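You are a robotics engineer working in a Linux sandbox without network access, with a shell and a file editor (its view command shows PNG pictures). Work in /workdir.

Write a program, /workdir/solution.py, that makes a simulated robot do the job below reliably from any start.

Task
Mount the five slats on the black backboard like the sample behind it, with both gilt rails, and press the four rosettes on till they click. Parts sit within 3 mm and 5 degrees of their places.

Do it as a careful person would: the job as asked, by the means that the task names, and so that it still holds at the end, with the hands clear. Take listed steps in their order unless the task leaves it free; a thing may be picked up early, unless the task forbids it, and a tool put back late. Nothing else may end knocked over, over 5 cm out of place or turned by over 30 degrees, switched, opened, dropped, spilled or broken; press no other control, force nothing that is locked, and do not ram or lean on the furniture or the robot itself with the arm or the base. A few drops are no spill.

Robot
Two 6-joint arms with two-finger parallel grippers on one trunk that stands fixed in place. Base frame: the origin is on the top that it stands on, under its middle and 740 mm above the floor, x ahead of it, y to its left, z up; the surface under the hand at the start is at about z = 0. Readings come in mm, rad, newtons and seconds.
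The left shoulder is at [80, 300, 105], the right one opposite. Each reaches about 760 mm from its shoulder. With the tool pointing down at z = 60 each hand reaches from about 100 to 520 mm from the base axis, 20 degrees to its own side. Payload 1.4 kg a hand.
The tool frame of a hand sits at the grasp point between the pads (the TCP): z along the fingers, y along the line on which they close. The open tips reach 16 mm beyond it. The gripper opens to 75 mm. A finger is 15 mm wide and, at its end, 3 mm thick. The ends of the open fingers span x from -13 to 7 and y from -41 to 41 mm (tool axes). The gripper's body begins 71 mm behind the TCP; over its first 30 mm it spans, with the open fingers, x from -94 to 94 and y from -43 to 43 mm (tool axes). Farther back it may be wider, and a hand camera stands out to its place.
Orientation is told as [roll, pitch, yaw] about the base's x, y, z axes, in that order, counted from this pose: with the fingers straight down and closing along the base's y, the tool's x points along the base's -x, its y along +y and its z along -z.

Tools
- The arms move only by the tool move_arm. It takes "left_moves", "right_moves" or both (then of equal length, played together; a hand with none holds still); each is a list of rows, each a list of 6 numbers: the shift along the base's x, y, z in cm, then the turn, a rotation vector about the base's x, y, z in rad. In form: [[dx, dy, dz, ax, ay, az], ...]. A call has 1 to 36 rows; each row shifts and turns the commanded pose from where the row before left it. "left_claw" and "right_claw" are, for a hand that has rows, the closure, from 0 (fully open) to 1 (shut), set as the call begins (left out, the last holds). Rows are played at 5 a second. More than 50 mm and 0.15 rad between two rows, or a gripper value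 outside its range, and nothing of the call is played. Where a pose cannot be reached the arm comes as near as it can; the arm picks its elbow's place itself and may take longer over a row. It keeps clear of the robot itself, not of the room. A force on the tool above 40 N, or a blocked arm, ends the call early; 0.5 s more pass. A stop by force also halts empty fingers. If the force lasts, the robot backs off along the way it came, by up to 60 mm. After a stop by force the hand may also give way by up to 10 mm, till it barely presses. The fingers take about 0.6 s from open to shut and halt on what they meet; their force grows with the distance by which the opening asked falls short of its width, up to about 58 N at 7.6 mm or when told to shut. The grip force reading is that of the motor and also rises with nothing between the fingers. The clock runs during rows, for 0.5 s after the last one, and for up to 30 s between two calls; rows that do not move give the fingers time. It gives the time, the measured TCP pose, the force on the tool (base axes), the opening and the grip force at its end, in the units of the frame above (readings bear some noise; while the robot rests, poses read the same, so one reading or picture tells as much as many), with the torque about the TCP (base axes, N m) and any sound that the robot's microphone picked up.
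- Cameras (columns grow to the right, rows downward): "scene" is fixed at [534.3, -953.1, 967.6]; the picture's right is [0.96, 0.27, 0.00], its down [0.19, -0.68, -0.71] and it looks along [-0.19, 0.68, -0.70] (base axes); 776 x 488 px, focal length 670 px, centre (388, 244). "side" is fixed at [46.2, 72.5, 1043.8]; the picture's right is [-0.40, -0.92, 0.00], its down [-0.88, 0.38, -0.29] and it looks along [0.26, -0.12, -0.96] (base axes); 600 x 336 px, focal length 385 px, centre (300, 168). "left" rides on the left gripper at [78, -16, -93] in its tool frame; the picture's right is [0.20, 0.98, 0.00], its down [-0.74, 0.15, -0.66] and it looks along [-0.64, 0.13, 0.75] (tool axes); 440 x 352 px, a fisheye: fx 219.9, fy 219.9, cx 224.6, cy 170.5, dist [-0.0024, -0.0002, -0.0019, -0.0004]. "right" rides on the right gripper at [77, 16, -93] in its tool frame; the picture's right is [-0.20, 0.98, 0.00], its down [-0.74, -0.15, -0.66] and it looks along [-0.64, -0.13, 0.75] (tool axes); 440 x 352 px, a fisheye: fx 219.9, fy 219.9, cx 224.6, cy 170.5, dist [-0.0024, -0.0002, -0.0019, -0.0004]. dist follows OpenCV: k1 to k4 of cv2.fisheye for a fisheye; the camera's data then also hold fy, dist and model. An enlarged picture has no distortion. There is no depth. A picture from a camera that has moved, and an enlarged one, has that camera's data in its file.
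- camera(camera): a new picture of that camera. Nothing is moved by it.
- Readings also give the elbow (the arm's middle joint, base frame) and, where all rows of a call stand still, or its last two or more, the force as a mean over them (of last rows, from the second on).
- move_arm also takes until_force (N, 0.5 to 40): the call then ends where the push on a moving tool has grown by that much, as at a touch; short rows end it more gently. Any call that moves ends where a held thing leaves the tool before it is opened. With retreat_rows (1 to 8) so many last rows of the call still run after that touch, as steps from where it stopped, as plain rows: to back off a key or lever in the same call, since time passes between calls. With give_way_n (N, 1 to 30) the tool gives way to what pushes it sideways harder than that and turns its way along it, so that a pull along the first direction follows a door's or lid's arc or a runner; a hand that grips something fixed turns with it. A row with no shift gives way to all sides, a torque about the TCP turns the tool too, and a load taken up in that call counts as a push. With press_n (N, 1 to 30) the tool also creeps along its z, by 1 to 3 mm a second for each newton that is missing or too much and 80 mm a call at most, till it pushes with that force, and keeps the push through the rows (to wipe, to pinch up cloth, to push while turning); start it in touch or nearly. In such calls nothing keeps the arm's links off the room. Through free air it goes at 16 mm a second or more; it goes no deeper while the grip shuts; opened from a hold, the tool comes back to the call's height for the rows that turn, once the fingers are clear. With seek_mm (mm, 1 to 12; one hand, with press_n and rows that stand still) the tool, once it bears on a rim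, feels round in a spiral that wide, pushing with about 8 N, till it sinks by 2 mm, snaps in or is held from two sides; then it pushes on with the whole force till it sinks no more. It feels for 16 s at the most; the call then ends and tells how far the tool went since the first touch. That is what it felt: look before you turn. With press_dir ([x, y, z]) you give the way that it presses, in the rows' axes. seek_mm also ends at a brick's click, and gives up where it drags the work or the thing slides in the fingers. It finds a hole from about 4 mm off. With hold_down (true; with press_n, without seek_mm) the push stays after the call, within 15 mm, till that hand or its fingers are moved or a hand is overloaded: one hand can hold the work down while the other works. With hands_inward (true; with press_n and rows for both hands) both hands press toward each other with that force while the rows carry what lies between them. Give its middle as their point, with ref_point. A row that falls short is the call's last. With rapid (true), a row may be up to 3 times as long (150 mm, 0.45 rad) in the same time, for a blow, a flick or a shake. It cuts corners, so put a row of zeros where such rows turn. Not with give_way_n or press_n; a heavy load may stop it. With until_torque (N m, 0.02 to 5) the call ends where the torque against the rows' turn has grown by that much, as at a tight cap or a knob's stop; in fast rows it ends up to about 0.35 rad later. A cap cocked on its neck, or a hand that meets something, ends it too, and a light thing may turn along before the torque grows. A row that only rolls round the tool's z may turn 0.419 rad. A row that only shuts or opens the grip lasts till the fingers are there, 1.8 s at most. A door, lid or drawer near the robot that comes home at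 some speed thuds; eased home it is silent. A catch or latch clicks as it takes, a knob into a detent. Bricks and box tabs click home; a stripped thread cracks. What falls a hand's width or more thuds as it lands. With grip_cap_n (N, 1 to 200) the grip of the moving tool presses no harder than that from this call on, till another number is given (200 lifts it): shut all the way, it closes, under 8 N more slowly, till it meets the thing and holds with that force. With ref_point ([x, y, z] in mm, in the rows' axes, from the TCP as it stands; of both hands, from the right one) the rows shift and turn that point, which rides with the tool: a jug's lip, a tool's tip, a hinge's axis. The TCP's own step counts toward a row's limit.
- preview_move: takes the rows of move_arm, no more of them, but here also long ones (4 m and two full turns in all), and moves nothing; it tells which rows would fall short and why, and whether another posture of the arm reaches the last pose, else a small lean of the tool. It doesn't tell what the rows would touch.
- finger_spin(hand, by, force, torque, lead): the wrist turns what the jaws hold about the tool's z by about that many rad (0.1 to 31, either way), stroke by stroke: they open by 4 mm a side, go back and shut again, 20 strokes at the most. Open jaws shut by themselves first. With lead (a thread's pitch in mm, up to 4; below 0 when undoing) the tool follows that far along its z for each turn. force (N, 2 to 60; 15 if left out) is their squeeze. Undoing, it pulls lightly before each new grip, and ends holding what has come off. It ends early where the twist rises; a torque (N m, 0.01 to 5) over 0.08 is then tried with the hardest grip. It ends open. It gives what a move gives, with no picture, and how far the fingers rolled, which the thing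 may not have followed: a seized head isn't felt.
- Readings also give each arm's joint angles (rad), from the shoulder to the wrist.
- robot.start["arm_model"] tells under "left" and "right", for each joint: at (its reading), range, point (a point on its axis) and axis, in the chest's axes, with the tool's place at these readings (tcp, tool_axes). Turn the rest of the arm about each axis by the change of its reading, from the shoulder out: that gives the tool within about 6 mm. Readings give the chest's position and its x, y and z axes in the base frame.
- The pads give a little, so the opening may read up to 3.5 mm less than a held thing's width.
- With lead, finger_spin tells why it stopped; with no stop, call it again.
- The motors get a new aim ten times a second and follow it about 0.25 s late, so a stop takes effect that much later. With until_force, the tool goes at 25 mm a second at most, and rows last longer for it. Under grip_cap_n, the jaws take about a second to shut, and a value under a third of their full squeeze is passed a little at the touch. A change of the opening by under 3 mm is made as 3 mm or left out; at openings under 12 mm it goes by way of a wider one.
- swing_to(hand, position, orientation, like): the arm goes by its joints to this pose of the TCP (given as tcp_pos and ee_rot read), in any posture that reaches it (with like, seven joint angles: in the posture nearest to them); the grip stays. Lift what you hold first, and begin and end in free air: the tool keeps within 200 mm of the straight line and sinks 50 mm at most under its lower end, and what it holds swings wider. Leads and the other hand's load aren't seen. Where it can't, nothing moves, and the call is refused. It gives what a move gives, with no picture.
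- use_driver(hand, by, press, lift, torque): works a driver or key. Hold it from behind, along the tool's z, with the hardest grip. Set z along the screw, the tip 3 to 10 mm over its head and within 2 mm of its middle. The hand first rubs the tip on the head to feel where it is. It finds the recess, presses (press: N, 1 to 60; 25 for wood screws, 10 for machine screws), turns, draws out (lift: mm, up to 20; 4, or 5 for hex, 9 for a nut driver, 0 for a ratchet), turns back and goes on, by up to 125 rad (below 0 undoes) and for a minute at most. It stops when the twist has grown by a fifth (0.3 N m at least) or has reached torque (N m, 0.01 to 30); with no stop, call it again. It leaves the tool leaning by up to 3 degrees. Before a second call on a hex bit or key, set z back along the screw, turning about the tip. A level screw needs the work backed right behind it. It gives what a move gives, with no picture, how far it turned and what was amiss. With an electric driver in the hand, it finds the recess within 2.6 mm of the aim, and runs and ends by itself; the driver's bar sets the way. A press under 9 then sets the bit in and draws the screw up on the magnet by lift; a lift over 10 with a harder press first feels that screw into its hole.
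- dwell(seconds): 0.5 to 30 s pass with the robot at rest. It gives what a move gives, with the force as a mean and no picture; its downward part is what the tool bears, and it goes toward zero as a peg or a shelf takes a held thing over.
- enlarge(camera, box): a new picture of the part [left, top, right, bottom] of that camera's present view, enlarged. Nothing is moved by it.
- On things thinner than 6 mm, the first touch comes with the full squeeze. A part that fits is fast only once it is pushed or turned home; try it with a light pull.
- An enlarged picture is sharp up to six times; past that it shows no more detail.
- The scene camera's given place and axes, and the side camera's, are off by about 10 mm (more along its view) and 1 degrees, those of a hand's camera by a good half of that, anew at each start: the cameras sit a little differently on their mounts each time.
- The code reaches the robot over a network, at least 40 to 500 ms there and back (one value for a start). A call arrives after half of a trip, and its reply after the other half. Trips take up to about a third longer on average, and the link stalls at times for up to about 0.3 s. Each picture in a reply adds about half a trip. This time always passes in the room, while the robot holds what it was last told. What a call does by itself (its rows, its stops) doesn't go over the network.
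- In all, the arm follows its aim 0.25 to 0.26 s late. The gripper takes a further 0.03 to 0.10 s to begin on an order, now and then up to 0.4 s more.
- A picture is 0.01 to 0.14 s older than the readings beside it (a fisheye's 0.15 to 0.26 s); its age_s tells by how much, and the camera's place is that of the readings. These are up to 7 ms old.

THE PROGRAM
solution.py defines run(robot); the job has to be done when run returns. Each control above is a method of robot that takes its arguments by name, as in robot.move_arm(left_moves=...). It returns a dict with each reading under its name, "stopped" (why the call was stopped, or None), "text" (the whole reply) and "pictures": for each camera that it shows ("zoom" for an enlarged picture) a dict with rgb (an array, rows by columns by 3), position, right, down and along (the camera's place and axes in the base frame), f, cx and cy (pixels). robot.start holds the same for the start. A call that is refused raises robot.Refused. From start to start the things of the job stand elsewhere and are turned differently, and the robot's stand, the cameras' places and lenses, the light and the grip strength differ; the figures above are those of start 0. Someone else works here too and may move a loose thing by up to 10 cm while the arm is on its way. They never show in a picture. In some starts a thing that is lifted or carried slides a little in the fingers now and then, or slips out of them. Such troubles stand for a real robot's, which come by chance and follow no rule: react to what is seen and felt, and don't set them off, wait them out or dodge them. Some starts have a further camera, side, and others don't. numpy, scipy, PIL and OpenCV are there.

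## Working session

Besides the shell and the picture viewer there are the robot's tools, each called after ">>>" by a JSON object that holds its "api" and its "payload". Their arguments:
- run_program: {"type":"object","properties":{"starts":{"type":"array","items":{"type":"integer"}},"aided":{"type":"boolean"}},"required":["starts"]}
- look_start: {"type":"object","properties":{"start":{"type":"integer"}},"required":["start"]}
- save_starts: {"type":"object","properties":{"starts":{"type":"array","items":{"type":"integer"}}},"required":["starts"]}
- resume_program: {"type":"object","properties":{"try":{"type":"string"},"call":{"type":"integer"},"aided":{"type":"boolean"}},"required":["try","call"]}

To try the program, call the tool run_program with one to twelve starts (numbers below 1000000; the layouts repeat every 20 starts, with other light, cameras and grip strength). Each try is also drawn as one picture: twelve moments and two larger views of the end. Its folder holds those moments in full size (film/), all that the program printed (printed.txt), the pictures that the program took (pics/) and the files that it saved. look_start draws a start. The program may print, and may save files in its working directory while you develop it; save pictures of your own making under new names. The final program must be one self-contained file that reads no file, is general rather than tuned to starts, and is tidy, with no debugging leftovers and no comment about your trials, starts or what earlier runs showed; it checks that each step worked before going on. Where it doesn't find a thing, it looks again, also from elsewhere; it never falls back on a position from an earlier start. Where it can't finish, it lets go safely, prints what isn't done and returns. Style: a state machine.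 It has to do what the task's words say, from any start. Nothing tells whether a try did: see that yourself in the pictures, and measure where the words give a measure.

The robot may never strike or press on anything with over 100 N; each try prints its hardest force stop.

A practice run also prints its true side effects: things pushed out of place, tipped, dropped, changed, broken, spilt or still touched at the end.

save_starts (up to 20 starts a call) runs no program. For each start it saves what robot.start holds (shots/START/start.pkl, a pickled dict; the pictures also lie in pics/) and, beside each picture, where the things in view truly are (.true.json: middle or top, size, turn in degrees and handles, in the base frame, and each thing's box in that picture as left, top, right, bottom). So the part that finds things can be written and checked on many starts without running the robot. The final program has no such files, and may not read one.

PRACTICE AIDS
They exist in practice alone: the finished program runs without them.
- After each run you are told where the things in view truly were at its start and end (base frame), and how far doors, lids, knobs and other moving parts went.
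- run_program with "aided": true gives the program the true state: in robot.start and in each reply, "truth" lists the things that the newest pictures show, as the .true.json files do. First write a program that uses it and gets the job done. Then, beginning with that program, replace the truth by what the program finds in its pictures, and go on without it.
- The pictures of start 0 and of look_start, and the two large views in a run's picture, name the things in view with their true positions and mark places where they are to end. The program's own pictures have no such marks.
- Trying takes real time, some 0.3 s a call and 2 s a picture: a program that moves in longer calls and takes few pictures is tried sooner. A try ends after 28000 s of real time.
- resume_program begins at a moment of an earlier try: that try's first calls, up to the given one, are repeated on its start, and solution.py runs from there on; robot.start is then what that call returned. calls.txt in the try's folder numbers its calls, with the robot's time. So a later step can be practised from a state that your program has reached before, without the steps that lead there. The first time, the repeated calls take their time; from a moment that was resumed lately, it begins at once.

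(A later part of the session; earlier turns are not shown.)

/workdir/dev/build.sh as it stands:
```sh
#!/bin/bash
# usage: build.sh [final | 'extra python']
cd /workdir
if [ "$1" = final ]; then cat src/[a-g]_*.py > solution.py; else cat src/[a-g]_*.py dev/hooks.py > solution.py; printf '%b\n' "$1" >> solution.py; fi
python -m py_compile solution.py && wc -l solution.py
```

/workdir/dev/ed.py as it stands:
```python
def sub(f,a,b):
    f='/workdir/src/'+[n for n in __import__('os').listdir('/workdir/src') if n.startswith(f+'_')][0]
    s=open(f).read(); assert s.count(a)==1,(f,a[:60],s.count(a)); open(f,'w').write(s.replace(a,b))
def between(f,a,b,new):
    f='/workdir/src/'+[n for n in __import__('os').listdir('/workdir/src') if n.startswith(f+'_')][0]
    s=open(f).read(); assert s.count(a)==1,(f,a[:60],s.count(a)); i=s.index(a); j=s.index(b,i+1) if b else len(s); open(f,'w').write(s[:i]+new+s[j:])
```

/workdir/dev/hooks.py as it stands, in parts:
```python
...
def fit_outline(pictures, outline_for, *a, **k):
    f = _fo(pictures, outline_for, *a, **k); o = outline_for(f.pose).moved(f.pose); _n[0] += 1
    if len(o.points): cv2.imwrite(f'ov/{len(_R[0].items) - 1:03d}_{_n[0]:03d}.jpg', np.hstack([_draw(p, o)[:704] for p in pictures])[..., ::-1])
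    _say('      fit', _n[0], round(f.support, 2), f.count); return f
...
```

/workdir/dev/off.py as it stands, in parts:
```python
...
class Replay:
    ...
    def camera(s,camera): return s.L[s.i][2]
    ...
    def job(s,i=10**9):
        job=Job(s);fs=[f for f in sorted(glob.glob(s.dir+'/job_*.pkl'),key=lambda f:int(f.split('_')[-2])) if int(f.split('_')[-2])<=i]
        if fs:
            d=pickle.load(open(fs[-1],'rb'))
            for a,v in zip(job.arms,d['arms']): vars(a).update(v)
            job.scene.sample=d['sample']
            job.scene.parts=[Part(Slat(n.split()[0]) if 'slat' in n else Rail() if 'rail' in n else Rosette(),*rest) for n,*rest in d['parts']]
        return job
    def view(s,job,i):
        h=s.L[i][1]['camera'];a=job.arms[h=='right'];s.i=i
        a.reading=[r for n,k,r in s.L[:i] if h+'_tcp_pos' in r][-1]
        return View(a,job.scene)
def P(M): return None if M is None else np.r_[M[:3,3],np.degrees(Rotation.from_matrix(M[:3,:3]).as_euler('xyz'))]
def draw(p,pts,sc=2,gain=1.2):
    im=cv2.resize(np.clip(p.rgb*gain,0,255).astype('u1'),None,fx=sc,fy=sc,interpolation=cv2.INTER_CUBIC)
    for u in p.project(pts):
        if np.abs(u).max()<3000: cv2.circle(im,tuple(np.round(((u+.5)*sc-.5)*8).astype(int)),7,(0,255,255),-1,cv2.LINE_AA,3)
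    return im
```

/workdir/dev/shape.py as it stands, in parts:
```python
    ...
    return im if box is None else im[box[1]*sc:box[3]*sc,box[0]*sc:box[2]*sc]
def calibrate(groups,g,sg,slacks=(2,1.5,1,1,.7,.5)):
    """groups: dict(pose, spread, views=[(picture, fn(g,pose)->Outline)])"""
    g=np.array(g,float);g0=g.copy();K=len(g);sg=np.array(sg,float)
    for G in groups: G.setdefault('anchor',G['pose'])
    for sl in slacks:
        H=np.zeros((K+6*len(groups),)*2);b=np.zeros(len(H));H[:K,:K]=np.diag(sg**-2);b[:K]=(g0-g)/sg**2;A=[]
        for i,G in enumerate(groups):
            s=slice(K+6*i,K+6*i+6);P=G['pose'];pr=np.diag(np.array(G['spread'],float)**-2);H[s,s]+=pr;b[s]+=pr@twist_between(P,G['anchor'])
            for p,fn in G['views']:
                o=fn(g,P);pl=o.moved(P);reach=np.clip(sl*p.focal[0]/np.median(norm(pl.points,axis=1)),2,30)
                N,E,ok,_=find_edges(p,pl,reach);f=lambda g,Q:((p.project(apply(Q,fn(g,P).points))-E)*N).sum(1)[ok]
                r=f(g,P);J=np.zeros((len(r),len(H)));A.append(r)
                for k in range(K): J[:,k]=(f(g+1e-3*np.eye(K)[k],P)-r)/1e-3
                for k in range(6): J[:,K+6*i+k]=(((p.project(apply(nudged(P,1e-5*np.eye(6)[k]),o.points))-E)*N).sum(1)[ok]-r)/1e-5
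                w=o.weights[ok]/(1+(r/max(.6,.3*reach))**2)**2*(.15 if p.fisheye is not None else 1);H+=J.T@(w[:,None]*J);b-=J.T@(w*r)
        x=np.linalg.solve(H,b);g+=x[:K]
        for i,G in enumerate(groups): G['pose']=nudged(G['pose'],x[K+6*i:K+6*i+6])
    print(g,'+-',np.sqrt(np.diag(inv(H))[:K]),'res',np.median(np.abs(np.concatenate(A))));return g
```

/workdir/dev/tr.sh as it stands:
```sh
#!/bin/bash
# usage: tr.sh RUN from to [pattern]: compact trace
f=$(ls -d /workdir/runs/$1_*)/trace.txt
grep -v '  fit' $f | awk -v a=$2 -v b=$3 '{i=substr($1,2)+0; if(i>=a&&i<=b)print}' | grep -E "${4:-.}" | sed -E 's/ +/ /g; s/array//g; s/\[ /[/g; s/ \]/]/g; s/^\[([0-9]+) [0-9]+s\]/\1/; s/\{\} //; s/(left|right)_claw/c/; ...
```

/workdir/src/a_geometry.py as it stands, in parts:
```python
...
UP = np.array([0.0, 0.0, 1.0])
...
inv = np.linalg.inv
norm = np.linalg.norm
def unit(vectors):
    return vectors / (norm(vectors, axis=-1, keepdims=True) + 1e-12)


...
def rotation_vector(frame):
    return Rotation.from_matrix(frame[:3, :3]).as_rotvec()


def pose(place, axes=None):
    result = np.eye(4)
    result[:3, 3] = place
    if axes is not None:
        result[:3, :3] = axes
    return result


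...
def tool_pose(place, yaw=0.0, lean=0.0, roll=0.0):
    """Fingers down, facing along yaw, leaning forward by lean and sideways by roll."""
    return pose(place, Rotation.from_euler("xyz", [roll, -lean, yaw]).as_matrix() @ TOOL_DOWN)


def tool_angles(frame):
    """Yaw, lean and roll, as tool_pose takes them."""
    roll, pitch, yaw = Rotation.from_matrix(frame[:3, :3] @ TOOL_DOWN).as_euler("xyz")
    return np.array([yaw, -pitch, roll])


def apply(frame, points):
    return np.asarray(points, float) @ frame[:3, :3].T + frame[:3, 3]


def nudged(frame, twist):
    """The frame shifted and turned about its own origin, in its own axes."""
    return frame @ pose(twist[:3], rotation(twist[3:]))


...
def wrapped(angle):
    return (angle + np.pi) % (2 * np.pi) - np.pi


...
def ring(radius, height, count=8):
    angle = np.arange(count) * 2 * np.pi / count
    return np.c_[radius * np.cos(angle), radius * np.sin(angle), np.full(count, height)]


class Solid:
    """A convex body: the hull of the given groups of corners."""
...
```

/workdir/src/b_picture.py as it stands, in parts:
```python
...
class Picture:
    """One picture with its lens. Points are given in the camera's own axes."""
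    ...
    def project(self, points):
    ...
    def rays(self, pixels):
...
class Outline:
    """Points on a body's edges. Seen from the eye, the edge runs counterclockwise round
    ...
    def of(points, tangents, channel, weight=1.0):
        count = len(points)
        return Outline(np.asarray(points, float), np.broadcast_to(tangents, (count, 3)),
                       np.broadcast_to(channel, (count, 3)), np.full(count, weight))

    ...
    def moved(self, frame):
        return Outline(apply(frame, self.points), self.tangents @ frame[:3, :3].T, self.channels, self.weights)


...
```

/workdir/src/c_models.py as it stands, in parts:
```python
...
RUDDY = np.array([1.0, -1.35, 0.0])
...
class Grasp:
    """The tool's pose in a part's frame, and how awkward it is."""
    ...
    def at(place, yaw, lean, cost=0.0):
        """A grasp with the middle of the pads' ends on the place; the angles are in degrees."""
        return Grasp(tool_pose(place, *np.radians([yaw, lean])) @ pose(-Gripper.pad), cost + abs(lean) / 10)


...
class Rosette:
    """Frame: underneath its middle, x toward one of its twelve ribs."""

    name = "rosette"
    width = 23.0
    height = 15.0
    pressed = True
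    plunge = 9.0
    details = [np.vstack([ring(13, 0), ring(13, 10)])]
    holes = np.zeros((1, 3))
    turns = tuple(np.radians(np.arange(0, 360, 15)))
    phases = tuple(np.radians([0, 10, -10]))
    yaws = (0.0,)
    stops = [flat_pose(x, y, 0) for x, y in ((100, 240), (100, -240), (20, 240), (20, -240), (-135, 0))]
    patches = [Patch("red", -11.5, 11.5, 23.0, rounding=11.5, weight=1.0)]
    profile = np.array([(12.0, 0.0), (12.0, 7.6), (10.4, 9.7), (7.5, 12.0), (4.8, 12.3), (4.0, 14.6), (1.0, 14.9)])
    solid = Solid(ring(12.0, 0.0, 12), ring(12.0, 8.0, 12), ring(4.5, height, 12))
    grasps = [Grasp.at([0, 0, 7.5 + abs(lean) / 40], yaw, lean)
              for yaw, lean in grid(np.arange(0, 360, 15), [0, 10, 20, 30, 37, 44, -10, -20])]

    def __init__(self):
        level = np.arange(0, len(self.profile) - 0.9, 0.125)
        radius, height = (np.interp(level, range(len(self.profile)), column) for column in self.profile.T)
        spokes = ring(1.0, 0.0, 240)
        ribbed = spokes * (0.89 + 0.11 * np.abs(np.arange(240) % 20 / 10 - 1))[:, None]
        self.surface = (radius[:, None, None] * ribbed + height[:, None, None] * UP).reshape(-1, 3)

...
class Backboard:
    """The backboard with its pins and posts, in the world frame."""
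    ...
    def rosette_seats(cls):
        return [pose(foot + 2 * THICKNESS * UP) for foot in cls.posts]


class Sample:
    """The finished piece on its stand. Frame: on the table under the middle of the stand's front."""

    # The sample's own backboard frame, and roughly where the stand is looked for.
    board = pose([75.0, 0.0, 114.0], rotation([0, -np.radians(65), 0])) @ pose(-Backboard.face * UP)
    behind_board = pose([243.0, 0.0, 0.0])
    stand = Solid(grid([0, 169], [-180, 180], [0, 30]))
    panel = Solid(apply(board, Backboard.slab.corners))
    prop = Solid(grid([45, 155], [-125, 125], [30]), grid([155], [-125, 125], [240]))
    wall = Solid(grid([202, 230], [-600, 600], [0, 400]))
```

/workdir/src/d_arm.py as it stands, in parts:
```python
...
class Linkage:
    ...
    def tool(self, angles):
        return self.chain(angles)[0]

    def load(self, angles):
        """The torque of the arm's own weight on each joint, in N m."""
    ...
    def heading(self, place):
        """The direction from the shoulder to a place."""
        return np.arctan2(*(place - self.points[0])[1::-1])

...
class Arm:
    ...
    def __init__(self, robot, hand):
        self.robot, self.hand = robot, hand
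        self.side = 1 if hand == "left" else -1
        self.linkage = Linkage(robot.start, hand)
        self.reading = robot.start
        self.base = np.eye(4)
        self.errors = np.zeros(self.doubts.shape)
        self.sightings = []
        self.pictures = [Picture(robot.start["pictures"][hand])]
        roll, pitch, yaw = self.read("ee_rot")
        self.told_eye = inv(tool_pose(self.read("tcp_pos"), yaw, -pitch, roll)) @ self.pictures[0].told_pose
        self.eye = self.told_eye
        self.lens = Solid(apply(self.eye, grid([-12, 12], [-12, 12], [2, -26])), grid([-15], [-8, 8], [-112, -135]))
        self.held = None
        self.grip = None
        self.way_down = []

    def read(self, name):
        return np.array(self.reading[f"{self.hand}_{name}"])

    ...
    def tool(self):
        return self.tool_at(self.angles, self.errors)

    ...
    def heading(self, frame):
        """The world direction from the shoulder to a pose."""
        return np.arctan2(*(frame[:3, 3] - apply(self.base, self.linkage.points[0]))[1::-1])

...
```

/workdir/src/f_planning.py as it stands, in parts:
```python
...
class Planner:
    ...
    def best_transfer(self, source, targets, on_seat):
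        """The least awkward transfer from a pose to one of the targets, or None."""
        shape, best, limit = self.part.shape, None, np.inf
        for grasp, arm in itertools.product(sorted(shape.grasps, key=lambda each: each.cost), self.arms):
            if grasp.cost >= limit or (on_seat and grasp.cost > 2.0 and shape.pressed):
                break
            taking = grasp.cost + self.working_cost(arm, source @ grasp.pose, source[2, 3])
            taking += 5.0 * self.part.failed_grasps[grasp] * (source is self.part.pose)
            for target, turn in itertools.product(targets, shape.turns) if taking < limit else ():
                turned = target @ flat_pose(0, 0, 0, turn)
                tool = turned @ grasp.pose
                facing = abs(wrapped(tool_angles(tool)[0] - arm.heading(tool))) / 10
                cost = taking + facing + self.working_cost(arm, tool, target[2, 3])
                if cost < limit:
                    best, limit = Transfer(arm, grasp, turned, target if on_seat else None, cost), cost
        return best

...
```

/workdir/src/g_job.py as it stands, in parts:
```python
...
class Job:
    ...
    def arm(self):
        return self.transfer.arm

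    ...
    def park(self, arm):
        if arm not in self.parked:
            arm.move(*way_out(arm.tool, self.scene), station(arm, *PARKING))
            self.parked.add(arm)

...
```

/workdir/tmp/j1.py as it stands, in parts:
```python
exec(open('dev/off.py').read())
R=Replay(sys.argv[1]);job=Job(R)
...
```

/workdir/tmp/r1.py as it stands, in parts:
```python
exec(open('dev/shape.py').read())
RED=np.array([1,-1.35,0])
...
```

View /workdir/tmp/a.png

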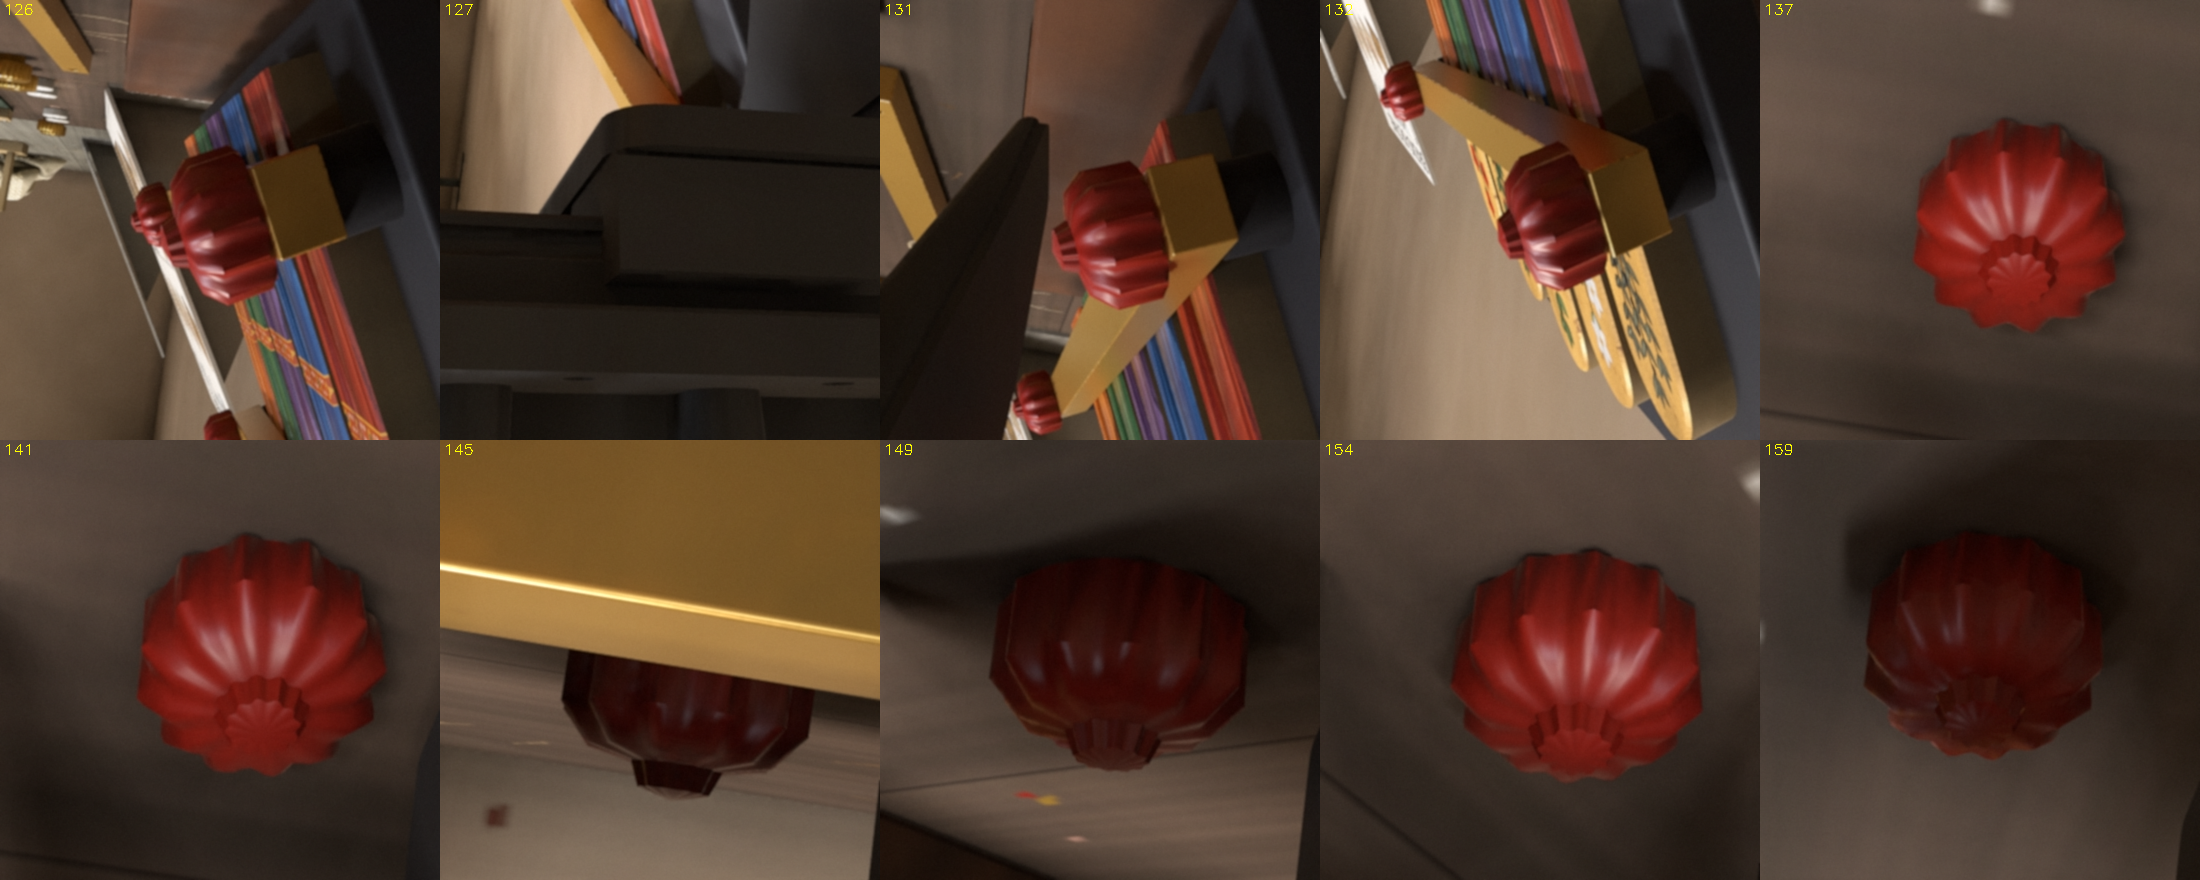

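```bash
cd /workdir; cat > tmp/r2.py <<'E'
exec(open('dev/off.py').read())
src=open('dev/shape.py').read();exec(src[src.index('def calibrate'):])
def surface(g):
    r0,z1,r2,z2,r3,z3,valley,pw,rk,zk,rt,zt,R=g
    prof=np.array([(r0,0),(R,z1),(r2,z2),(r3,z3),(rk,zk),(rt,zt),(1,zt+.5)])
    t=np.arange(0,6.01,.125);r=np.interp(t,range(7),prof[:,0]);z=np.interp(t,range(7),prof[:,1])
    a=np.arange(240)*2*np.pi/240;rib=1-valley*(1-np.abs((a*6/np.pi)%1*2-1)**pw)
    return np.stack([np.outer(r,rib*np.cos(a)),np.outer(r,rib*np.sin(a)),np.repeat(z[:,None],240,1)],-1).reshape(-1,3)
def sil(S0,eye,count=120):
    mid=np.array([0,0,8.]);sight=unit(mid-eye);across=unit(np.cross(sight,UP)+1e-9);other=np.cross(across,sight)
    rel=S0-eye;flat=(rel@across+1j*(rel@other))/(rel@sight)
    b=(np.angle(flat)/(2*np.pi)*count).round().astype(int)%count
    order=np.lexsort((np.abs(flat),b));best=order[np.r_[np.diff(b[order])>0,True]]
    f=flat[best];t=np.roll(f,-1)-np.roll(f,1);t/=np.abs(t)
    return best,np.outer(t.real,across)+np.outer(t.imag,other)
cache={}
def ros(g,P):
    key=P.tobytes()
    if key not in cache: cache[key]=sil(surface(cur[0]),inv(P)[:3,3])
    b,t=cache[key];return Outline.of(surface(g)[b],t,RUDDY)
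g=np.array([10.2,8.8,10.5,11.8,7.5,13.8,.11,1.0,4.6,14,3.6,16.6,12]);cur=[g]
R=Replay('011');job=Replay('007').job();groups=[]
for a in job.arms:a.robot=R
S=pose([243,0,0])@Sample.board;seats=Backboard.rosette_seats();T=pose([238.5,261,0])
for c,i,W,px in ((125,126,S@seats[0],(222,225)),(130,131,S@seats[0],(235,237)),(130,132,S@seats[2],(235,218)),(136,137,T,(260,225)),(140,141,T,(260,215)),(148,149,T,(238,218)),(153,154,T,(258,225)),(158,159,T,(225,205))):
    v=R.view(job,c);p=Picture(R.L[i][2]['pictures']['zoom']);q=v.pictures[0];rel=inv(q.told_pose)@p.told_pose
    C=v.camera@rel;base=inv(C)@W;mid=apply(base,[0,0,8]);base[:3,3]+=p.rays([px])[0]*norm(mid)-mid
    fits=[fit_outline([p],lambda P:ros(g,P),nudged(base,[0,0,0,0,0,ph]),[5,5,5,.01,.01,.2],(3,1.5,1,.6,.4)) for ph in np.radians([0,7.5,15,22.5])]
    f=max(fits,key=lambda f:f.support);print(i,[round(f.support,2) for f in fits],P(rel))
    groups.append(dict(pose=f.pose,spread=[5,5,5,.01,.01,.2],views=[(p,ros)],C=C,W=W))
for it in range(6):
    cache.clear();g=calibrate(groups,g,[1,1,.02,1,.02,1,.02,.1,.3,.5,.3,.5,.002],(.7,.4));cur[0]=g
for G in groups: print(P(inv(G['W'])@G['C']@G['pose']))
ims=[]
for G in groups:
    p=G['views'][0][0];u=(p.project(apply(G['pose'],[0,0,8]))*1.5).astype(int)
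    ims.append(draw(p,ros(g,G['pose']).moved(G['pose']).points,1.5,1.6)[u[1]-210:u[1]+210,u[0]-210:u[0]+210])
cv2.imwrite('tmp/a.png',np.vstack([np.hstack(ims[:4]),np.hstack(ims[4:])])[...,::-1])
E
python - <<'E'
import pickle
L=pickle.load(open('/workdir/runs/011_start17/log.pkl','rb'));print([i for i,x in enumerate(L) if x[0]=='camera'][-8:])
E
python tmp/r2.py
```

```text
[125, 130, 136, 140, 144, 148, 153, 158]
126 [np.float64(0.38), np.float64(0.41), np.float64(0.38), np.float64(0.42)] [ 0.1   0.02  0.01 -0.    0.    0.  ]
131 [np.float64(0.42), np.float64(0.47), np.float64(0.42), np.float64(0.43)] [ 0.09  0.02  0.03 -0.    0.    0.  ]
132 [np.float64(0.44), np.float64(0.37), np.float64(0.36), np.float64(0.35)] [ 0.09  0.02  0.03 -0.    0.    0.  ]
137 [np.float64(0.56), np.float64(0.4), np.float64(0.53), np.float64(0.52)] [ 0. -0.  0. -0.  0. -0.]
141 [np.float64(0.62), np.float64(0.61), np.float64(0.61), np.float64(0.62)] [ 0.  0. -0.  0.  0.  0.]
149 [np.float64(0.41), np.float64(0.34), np.float64(0.38), np.float64(0.39)] [ 0. -0.  0.  0. -0. -0.]
154 [np.float64(0.46), np.float64(0.43), np.float64(0.46), np.float64(0.51)] [-0.  0. -0. -0. -0.  0.]
159 [np.float64(0.47), np.float64(0.46), np.float64(0.43), np.float64(0.46)] [ 0.  0.  0.  0.  0. -0.]
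[10.26  8.91 10.5  11.65  7.5  13.75  0.1   1.    4.72 14.01  3.46 16.54 12.  ] +- [0.05 0.09 0.02 0.08 0.02 0.08 0.01 0.08 0.22 0.26 0.07 0.07 0.  ] res 0.9670283302070737
[10.31  9.   10.5  11.54  7.5  13.74  0.1   0.99  4.79 13.92  3.41 16.49 12.  ] +- [0.05 0.1  0.02 0.08 0.02 0.08 0.01 0.08 0.21 0.25 0.08 0.08 0.  ] res 0.9937367005726104
[10.37  9.12 10.5  11.47  7.5  13.69  0.1   0.99  4.82 13.78  3.4  16.44 12.  ] +- [0.05 0.09 0.02 0.07 0.02 0.08 0.01 0.08 0.23 0.27 0.09 0.08 0.  ] res 0.9783422654827154
[10.46  9.15 10.49 11.39  7.5  13.68  0.1   1.01  4.82 13.72  3.42 16.41 12.  ] +- [0.05 0.08 0.02 0.08 0.02 0.08 0.01 0.08 0.23 0.29 0.09 0.08 0.  ] res 0.9645392403096682
[10.52  9.16 10.49 11.31  7.5  13.68  0.09  1.03  4.83 13.66  3.43 16.38 12.  ] +- [0.05 0.08 0.02 0.08 0.02 0.08 0.   0.08 0.23 0.28 0.09 0.08 0.  ] res 0.9703942194950138
[10.62  9.12 10.48 11.19  7.51 13.61  0.09  1.06  4.83 13.6   3.41 16.28 12.  ] +- [0.05 0.08 0.02 0.08 0.02 0.08 0.   0.08 0.24 0.28 0.09 0.08 0.  ] res 0.9097192322267504
[-1.1   5.87  6.42 -0.11  0.47 26.82]
[ 0.89  9.64  6.25 -0.26 -0.38  3.46]
[-1.4   8.15  5.7  -0.31  0.63 -3.51]
[ -6.64   2.37   6.96  -0.03   0.05 -10.12]
[ -6.56   1.44   5.3   -0.22  -0.02 -10.61]
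[-3.65  3.74 -0.6   0.06  0.3   8.31]
[-5.03 -2.37  2.9  -0.01 -0.18 19.39]
[-2.15  8.66  4.76 -0.18  0.11 -9.87]
```

View /workdir/tmp/a.png

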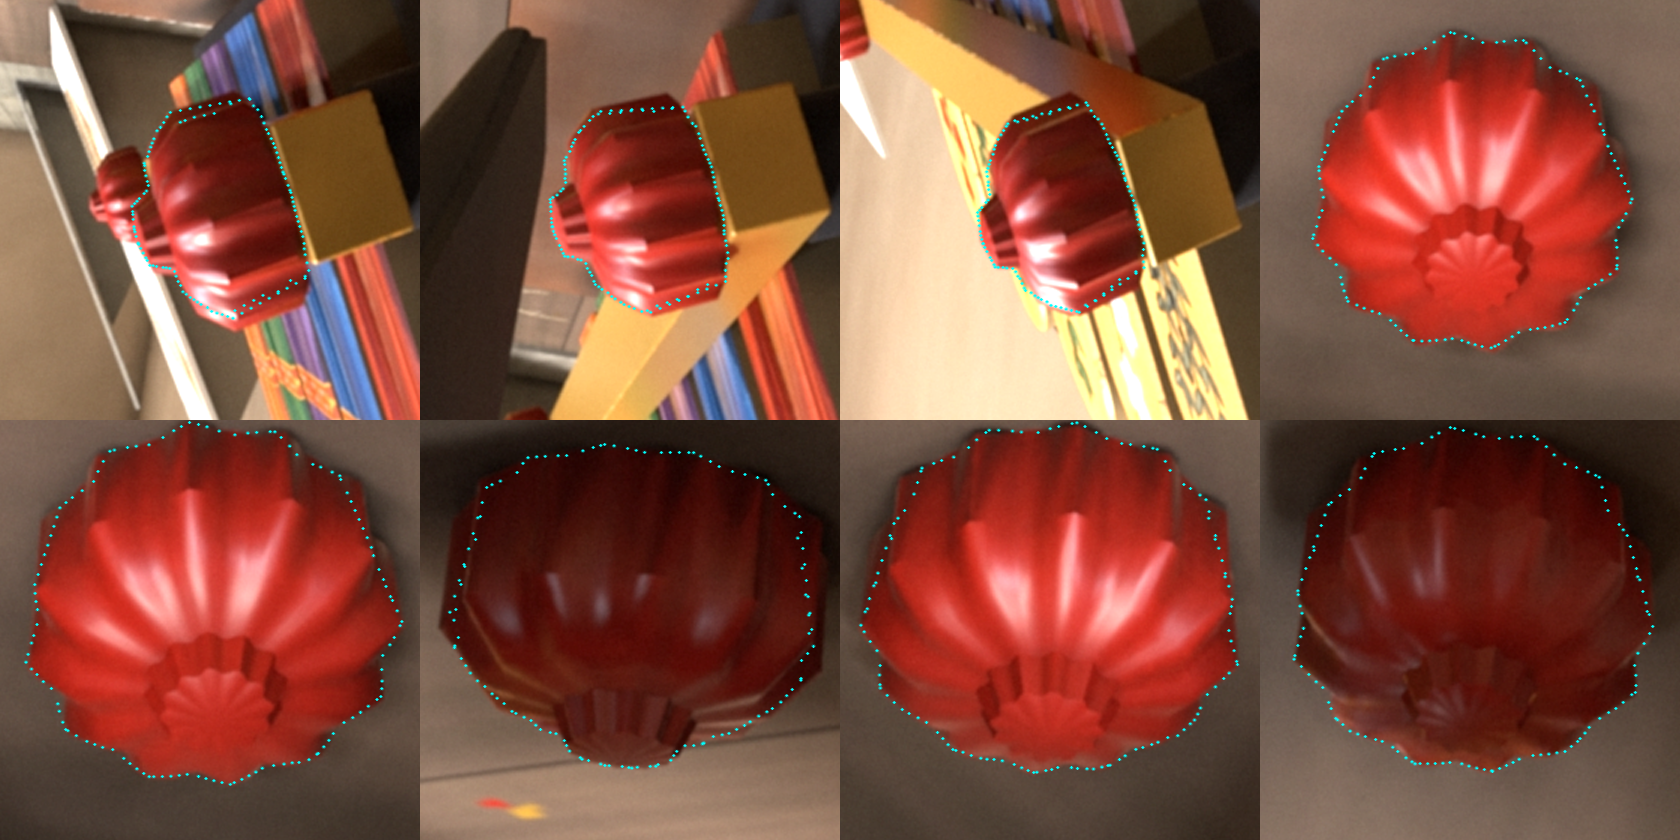

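```bash
cd /workdir; python - <<'E'
s=open('tmp/r2.py').read()
s=s.replace("t=np.arange(0,6.01,.125)","t=np.r_[np.arange(0,1,1/24),np.arange(1,6.01,.125)]")
s=s.replace("g=np.array([10.2,8.8,10.5,11.8,7.5,13.8,.11,1.0,4.6,14,3.6,16.6,12])","g=np.array([12.9,8.6,11.2,11.3,7.8,13.5,.11,1.0,5,13.6,3.8,16.5,13])")
s=s.replace("[1,1,.02,1,.02,1,.02,.1,.3,.5,.3,.5,.002],(.7,.4)","[1,1,.02,1,.02,1,.02,.1,.3,.5,.3,.5,.5],(1.,.7,.4)")
s=s.replace("groups.append(dict(pose=f.pose,spread=[5,5,5,.01,.01,.2]","an=f.pose.copy();an[:3,3]=(inv(C)@W)[:3,3];groups.append(dict(pose=f.pose,anchor=an,spread=[2,2,2,.01,.01,.2] if W is T else [6,6,6,.02,.02,.2]")
s=s.replace("range(6):\n    cache","range(8):\n    cache")
open('tmp/r2.py','w').write(s)
E
python tmp/r2.py | tail -11
```

```text
[12.9   8.3  11.16 10.52  7.81 13.07  0.09  1.4   5.26 13.    3.37 15.87 12.93] +- [0.07 0.08 0.02 0.13 0.02 0.11 0.   0.08 0.23 0.31 0.09 0.1  0.07] res 0.5509084293269999
[12.9   8.31 11.15 10.53  7.81 13.11  0.09  1.41  5.3  12.94  3.37 15.87 12.93] +- [0.07 0.08 0.02 0.13 0.02 0.11 0.   0.08 0.23 0.3  0.09 0.1  0.07] res 0.5447015311264793
[12.9   8.32 11.15 10.54  7.81 13.14  0.09  1.42  5.35 12.87  3.36 15.86 12.93] +- [0.07 0.08 0.02 0.13 0.02 0.11 0.   0.08 0.23 0.32 0.09 0.1  0.07] res 0.5450971387995649
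[-0.31  2.45  6.7  -2.33  0.57  1.14]
[-0.57  3.18  5.89 -2.49  0.72  1.41]
[ 0.14  2.95  5.48 -1.95 -0.74  1.23]
[-0.28  4.04 -1.91  0.38  0.12 20.54]
[-0.52  3.3  -1.51  0.48  0.51 20.22]
[-0.91  1.9  -1.16 -0.33  0.52 19.36]
[-1.04  3.42 -2.19 -0.29 -0.28 19.38]
[-0.88  1.98 -1.19  0.58 -0.13 20.15]
```

View /workdir/tmp/a.png

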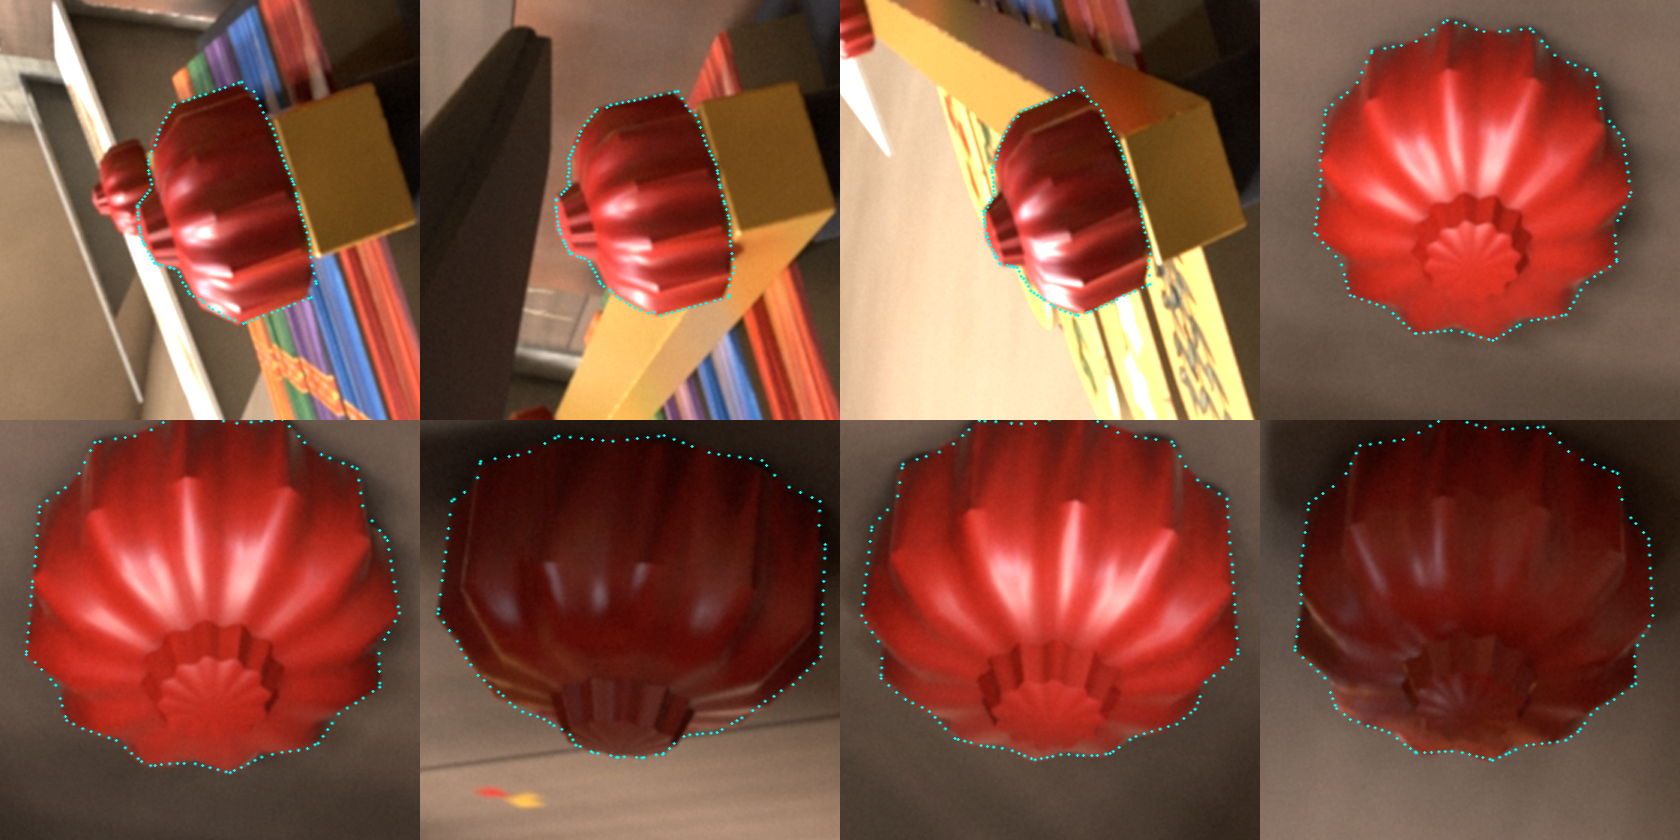

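```bash
cd /workdir; python - <<'E'
exec(open('dev/ed.py').read())
sub('c','''    width = 23.0
    height = 15.0
''','''    width = 24.0
    height = 16.5
''')
between('c','''    profile = np.array([(12.0''','''    grasps = [Grasp.at([0, 0, 7.5 +''','''    profile = np.array([(12.9, 0.0), (12.9, 2.8), (12.9, 5.6), (12.9, 8.3), (11.2, 10.5), (7.8, 13.1),
                        (5.2, 13.2), (3.4, 15.9), (1.0, height)])
    solid = Solid(ring(12.0, 0.0, 12), ring(12.0, 9.0, 12), ring(4.5, height, 12))
''')
sub('c','(0.89 + 0.11 * np.abs(np.arange(240) % 20 / 10 - 1))','(0.91 + 0.09 * np.abs(np.arange(240) % 20 / 10 - 1) ** 1.4)')
sub('c','pose([75.0, 0.0, 114.0]','pose([69.5, 0.0, 116.0]')
sub('f','''                facing = abs(wrapped(tool_angles(tool)[0] - arm.heading(tool))) / 10
''','''                yaw = tool_angles(tool)[0]
                facing = abs(wrapped(yaw - arm.heading(tool))) / 10
                # A red rosette can't be told from a red slat, so the camera should look past it outward.
                facing += 10 * max(-np.sin(yaw) * np.sign(target[1, 3]), 0) * (on_seat and shape.pressed)
''')
E
cat > tmp/x3.py <<'E'
_RESUME='/workdir/runs/010_start17/job_213_choose.pkl'
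_ch=Job.choose;_once=[]
def _exp(job):
    if not _once:
        _once.append(1);L,R=job.arms;d=np.radians;job.park(R);job.park(L)
        def ok(a,goals,show=False):
            T=[a.linkage.tool(a.angles)]+goals
            rows=[list(np.r_[(b[:3,3]-c[:3,3])/10,rotation_vector(b@inv(c))]) for c,b in zip(T,T[1:])]
            r=a.robot.preview_move(**{a.hand+'_moves':rows})
            if show: print({k:v for k,v in r.items()},file=_F)
            return r['text']
        ok(L,[tool_pose([300,300,60])],True);ok(L,[tool_pose([300,300,40]),tool_pose([150,300,40])],True)
        for y,z,yaw,lean in ((300,18,0,0),(300,18,0,20),(300,18,0,-15),(300,48,0,0),(300,88,0,0),(300,88,0,20),(340,18,0,0),(260,18,0,0),(220,18,0,0),(380,18,0,0),(100,18,-90,0),(0,18,-90,0),(-50,18,-90,0),(0,18,0,0),(100,18,0,0),(50,18,-90,20)):
            t=ok(L,[tool_pose([300,y,z],d(yaw),d(lean))]+[tool_pose([x,y,z],d(yaw),d(lean)) for x in range(290,0,-10)])
            print('PV',y,z,yaw,lean,t[:160].replace('\n',' '),file=_F)
    return _ch(job)
Job.choose=_exp
def _STOP(job,name,nxt): return name=='release'
E
dev/build.sh "$(cat tmp/x3.py)"; ls runs/010_start17/job_21*
```

```text
runs/010_start17/job_213_choose.pkl  File "solution.py", line 1566
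    print('PV',y,z,yaw,lean,t[:160].replace('
                                            ^
SyntaxError: unterminated string literal (detected at line 1566)
```

>>> {"api": "resume_program", "payload": {"try": "runs/010_start17", "call": 317}}

```text
start 17: the program crashed; ended at 774 s after 0 calls; force stops 0; side effects: none; picture: runs/012_start17/film.png
truly, at the start (base frame, mm): small red slat middle [231.0, -394.0, 6.0], turned -70.0 degrees; small blue slat middle [196.0, 143.0, 6.0], turned -88.0 degrees; small purple slat middle [308.0, -286.0, 6.0], turned -85.0 degrees; small green slat middle [232.0, 307.0, 6.0], turned -86.0 degrees; small orange slat middle [284.0, 206.0, 6.0], turned -92.0 degrees; gilt rail middle [429.0, 104.0, 6.0], turned -88.0 degrees; gilt rail middle [449.0, -257.0, 6.0], turned -86.0 degrees; red rosette middle [477.0, 79.0, 9.0], turned -27.0 degrees; red rosette middle [484.0, 199.0, 9.0], turned 80.0 degrees; red rosette middle [532.0, -265.0, 9.0], turned -66.0 degrees; red rosette middle [588.0, -286.0, 9.0], turned 97.0 degrees; brass thumb nut middle [414.0, -478.0, 8.0], turned 90.0 degrees; medium butterfly key middle [319.0, -477.0, 11.0], turned -86.0 degrees; brass thumb nut middle [414.0, -541.0, 8.0], turned 90.0 degrees; large butterfly key middle [214.0, -477.0, 11.0], turned -95.0 degrees; black backboard middle [279.0, -62.0, 29.0], turned -90.0 degrees
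truly, at the end (base frame, mm): small red slat middle [266.0, 47.0, 26.0], turned -90.0 degrees; small blue slat middle [273.0, -8.0, 26.0], turned -90.0 degrees; small purple slat middle [277.0, -63.0, 26.0], turned -90.0 degrees; small green slat middle [272.0, -116.0, 26.0], turned -90.0 degrees; small orange slat middle [267.0, -170.0, 26.0], turned -90.0 degrees; gilt rail middle [199.0, -62.0, 38.0], turned -90.0 degrees; gilt rail middle [294.0, -63.0, 38.0], turned -90.0 degrees; red rosette middle [477.0, 79.0, 9.0], turned -27.0 degrees; red rosette middle [484.0, 199.0, 9.0], turned 80.0 degrees; red rosette middle [532.0, -265.0, 9.0], turned -66.0 degrees; red rosette middle [588.0, -286.0, 9.0], turned 97.0 degrees; black backboard middle [279.0, -62.0, 29.0], turned -90.0 degrees; medium butterfly key middle [319.0, -477.0, 11.0], turned -86.0 degrees; large butterfly key middle [214.0, -477.0, 11.0], turned -95.0 degrees; brass thumb nut middle [414.0, -478.0, 8.0], turned 90.0 degrees; pale batten middle [264.0, -543.0, 9.0], turned -89.0 degrees
Traceback (most recent call last):
  File "solution.py", line 1566
    print('PV',y,z,yaw,lean,t[:160].replace('
                                            ^
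SyntaxError: unterminated string literal (detected at line 1566)
```

```bash
cd /workdir; grep -E "^PV|^\{" runs/012_start17/trace.txt | cut -c1-900; W=330 dev/tr.sh 012 20 400 | grep -v "^PV"
```

```text
grep: runs/012_start17/trace.txt: No such file or directory
grep: /workdir/runs/012_start17/trace.txt: No such file or directory
```

```bash
cd /workdir; sed -i "s/printf '%b\\\\n'/printf '%s\\\\n'/" dev/build.sh; cat dev/build.sh | tail -2; dev/build.sh "$(cat tmp/x3.py)"
```

```text
if [ "$1" = final ]; then cat src/[a-g]_*.py > solution.py; else cat src/[a-g]_*.py dev/hooks.py > solution.py; printf '%s\n' "$1" >> solution.py; fi
python -m py_compile solution.py && wc -l solution.py
1569 solution.py
```

>>> {"api": "resume_program", "payload": {"try": "runs/010_start17", "call": 317}}

```text
start 17: the program ran to its end; ended at 890 s after 62 calls; force stops 0; side effects: sp rail0 is still touched; picture: runs/013_start17/film.png
truly, at the start (base frame, mm): small red slat middle [231.0, -394.0, 6.0], turned -70.0 degrees; small blue slat middle [196.0, 143.0, 6.0], turned -88.0 degrees; small purple slat middle [308.0, -286.0, 6.0], turned -85.0 degrees; small green slat middle [232.0, 307.0, 6.0], turned -86.0 degrees; small orange slat middle [284.0, 206.0, 6.0], turned -92.0 degrees; gilt rail middle [429.0, 104.0, 6.0], turned -88.0 degrees; gilt rail middle [449.0, -257.0, 6.0], turned -86.0 degrees; red rosette middle [477.0, 79.0, 9.0], turned -27.0 degrees; red rosette middle [484.0, 199.0, 9.0], turned 80.0 degrees; red rosette middle [532.0, -265.0, 9.0], turned -66.0 degrees; red rosette middle [588.0, -286.0, 9.0], turned 97.0 degrees; brass thumb nut middle [414.0, -478.0, 8.0], turned 90.0 degrees; medium butterfly key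 middle [319.0, -477.0, 11.0], turned -86.0 degrees; brass thumb nut middle [414.0, -541.0, 8.0], turned 90.0 degrees; large butterfly key middle [214.0, -477.0, 11.0], turned -95.0 degrees; black backboard middle [279.0, -62.0, 29.0], turned -90.0 degrees
truly, at the end (base frame, mm): small red slat middle [266.0, 46.0, 26.0], turned -90.0 degrees; small blue slat middle [273.0, -9.0, 26.0], turned -90.0 degrees; small purple slat middle [277.0, -63.0, 26.0], turned -90.0 degrees; small green slat middle [272.0, -116.0, 26.0], turned -90.0 degrees; small orange slat middle [267.0, -170.0, 26.0], turned -90.0 degrees; gilt rail middle [199.0, -63.0, 38.0], turned -90.0 degrees; gilt rail middle [294.0, -63.0, 38.0], turned -90.0 degrees; red rosette middle [477.0, 79.0, 9.0], turned -27.0 degrees; red rosette middle [199.0, 86.0, 53.0], turned -12.0 degrees; red rosette middle [532.0, -265.0, 9.0], turned -66.0 degrees; red rosette middle [588.0, -286.0, 9.0], turned 97.0 degrees; large butterfly key middle [214.0, -477.0, 11.0], turned -95.0 degrees; medium butterfly key middle [319.0, -477.0, 11.0], turned -86.0 degrees; pale batten middle [264.0, -543.0, 9.0], turned -89.0 degrees; black backboard middle [279.0, -62.0, 29.0], turned -90.0 degrees; brass thumb nut middle [414.0, -478.0, 8.0], turned 90.0 degrees
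```

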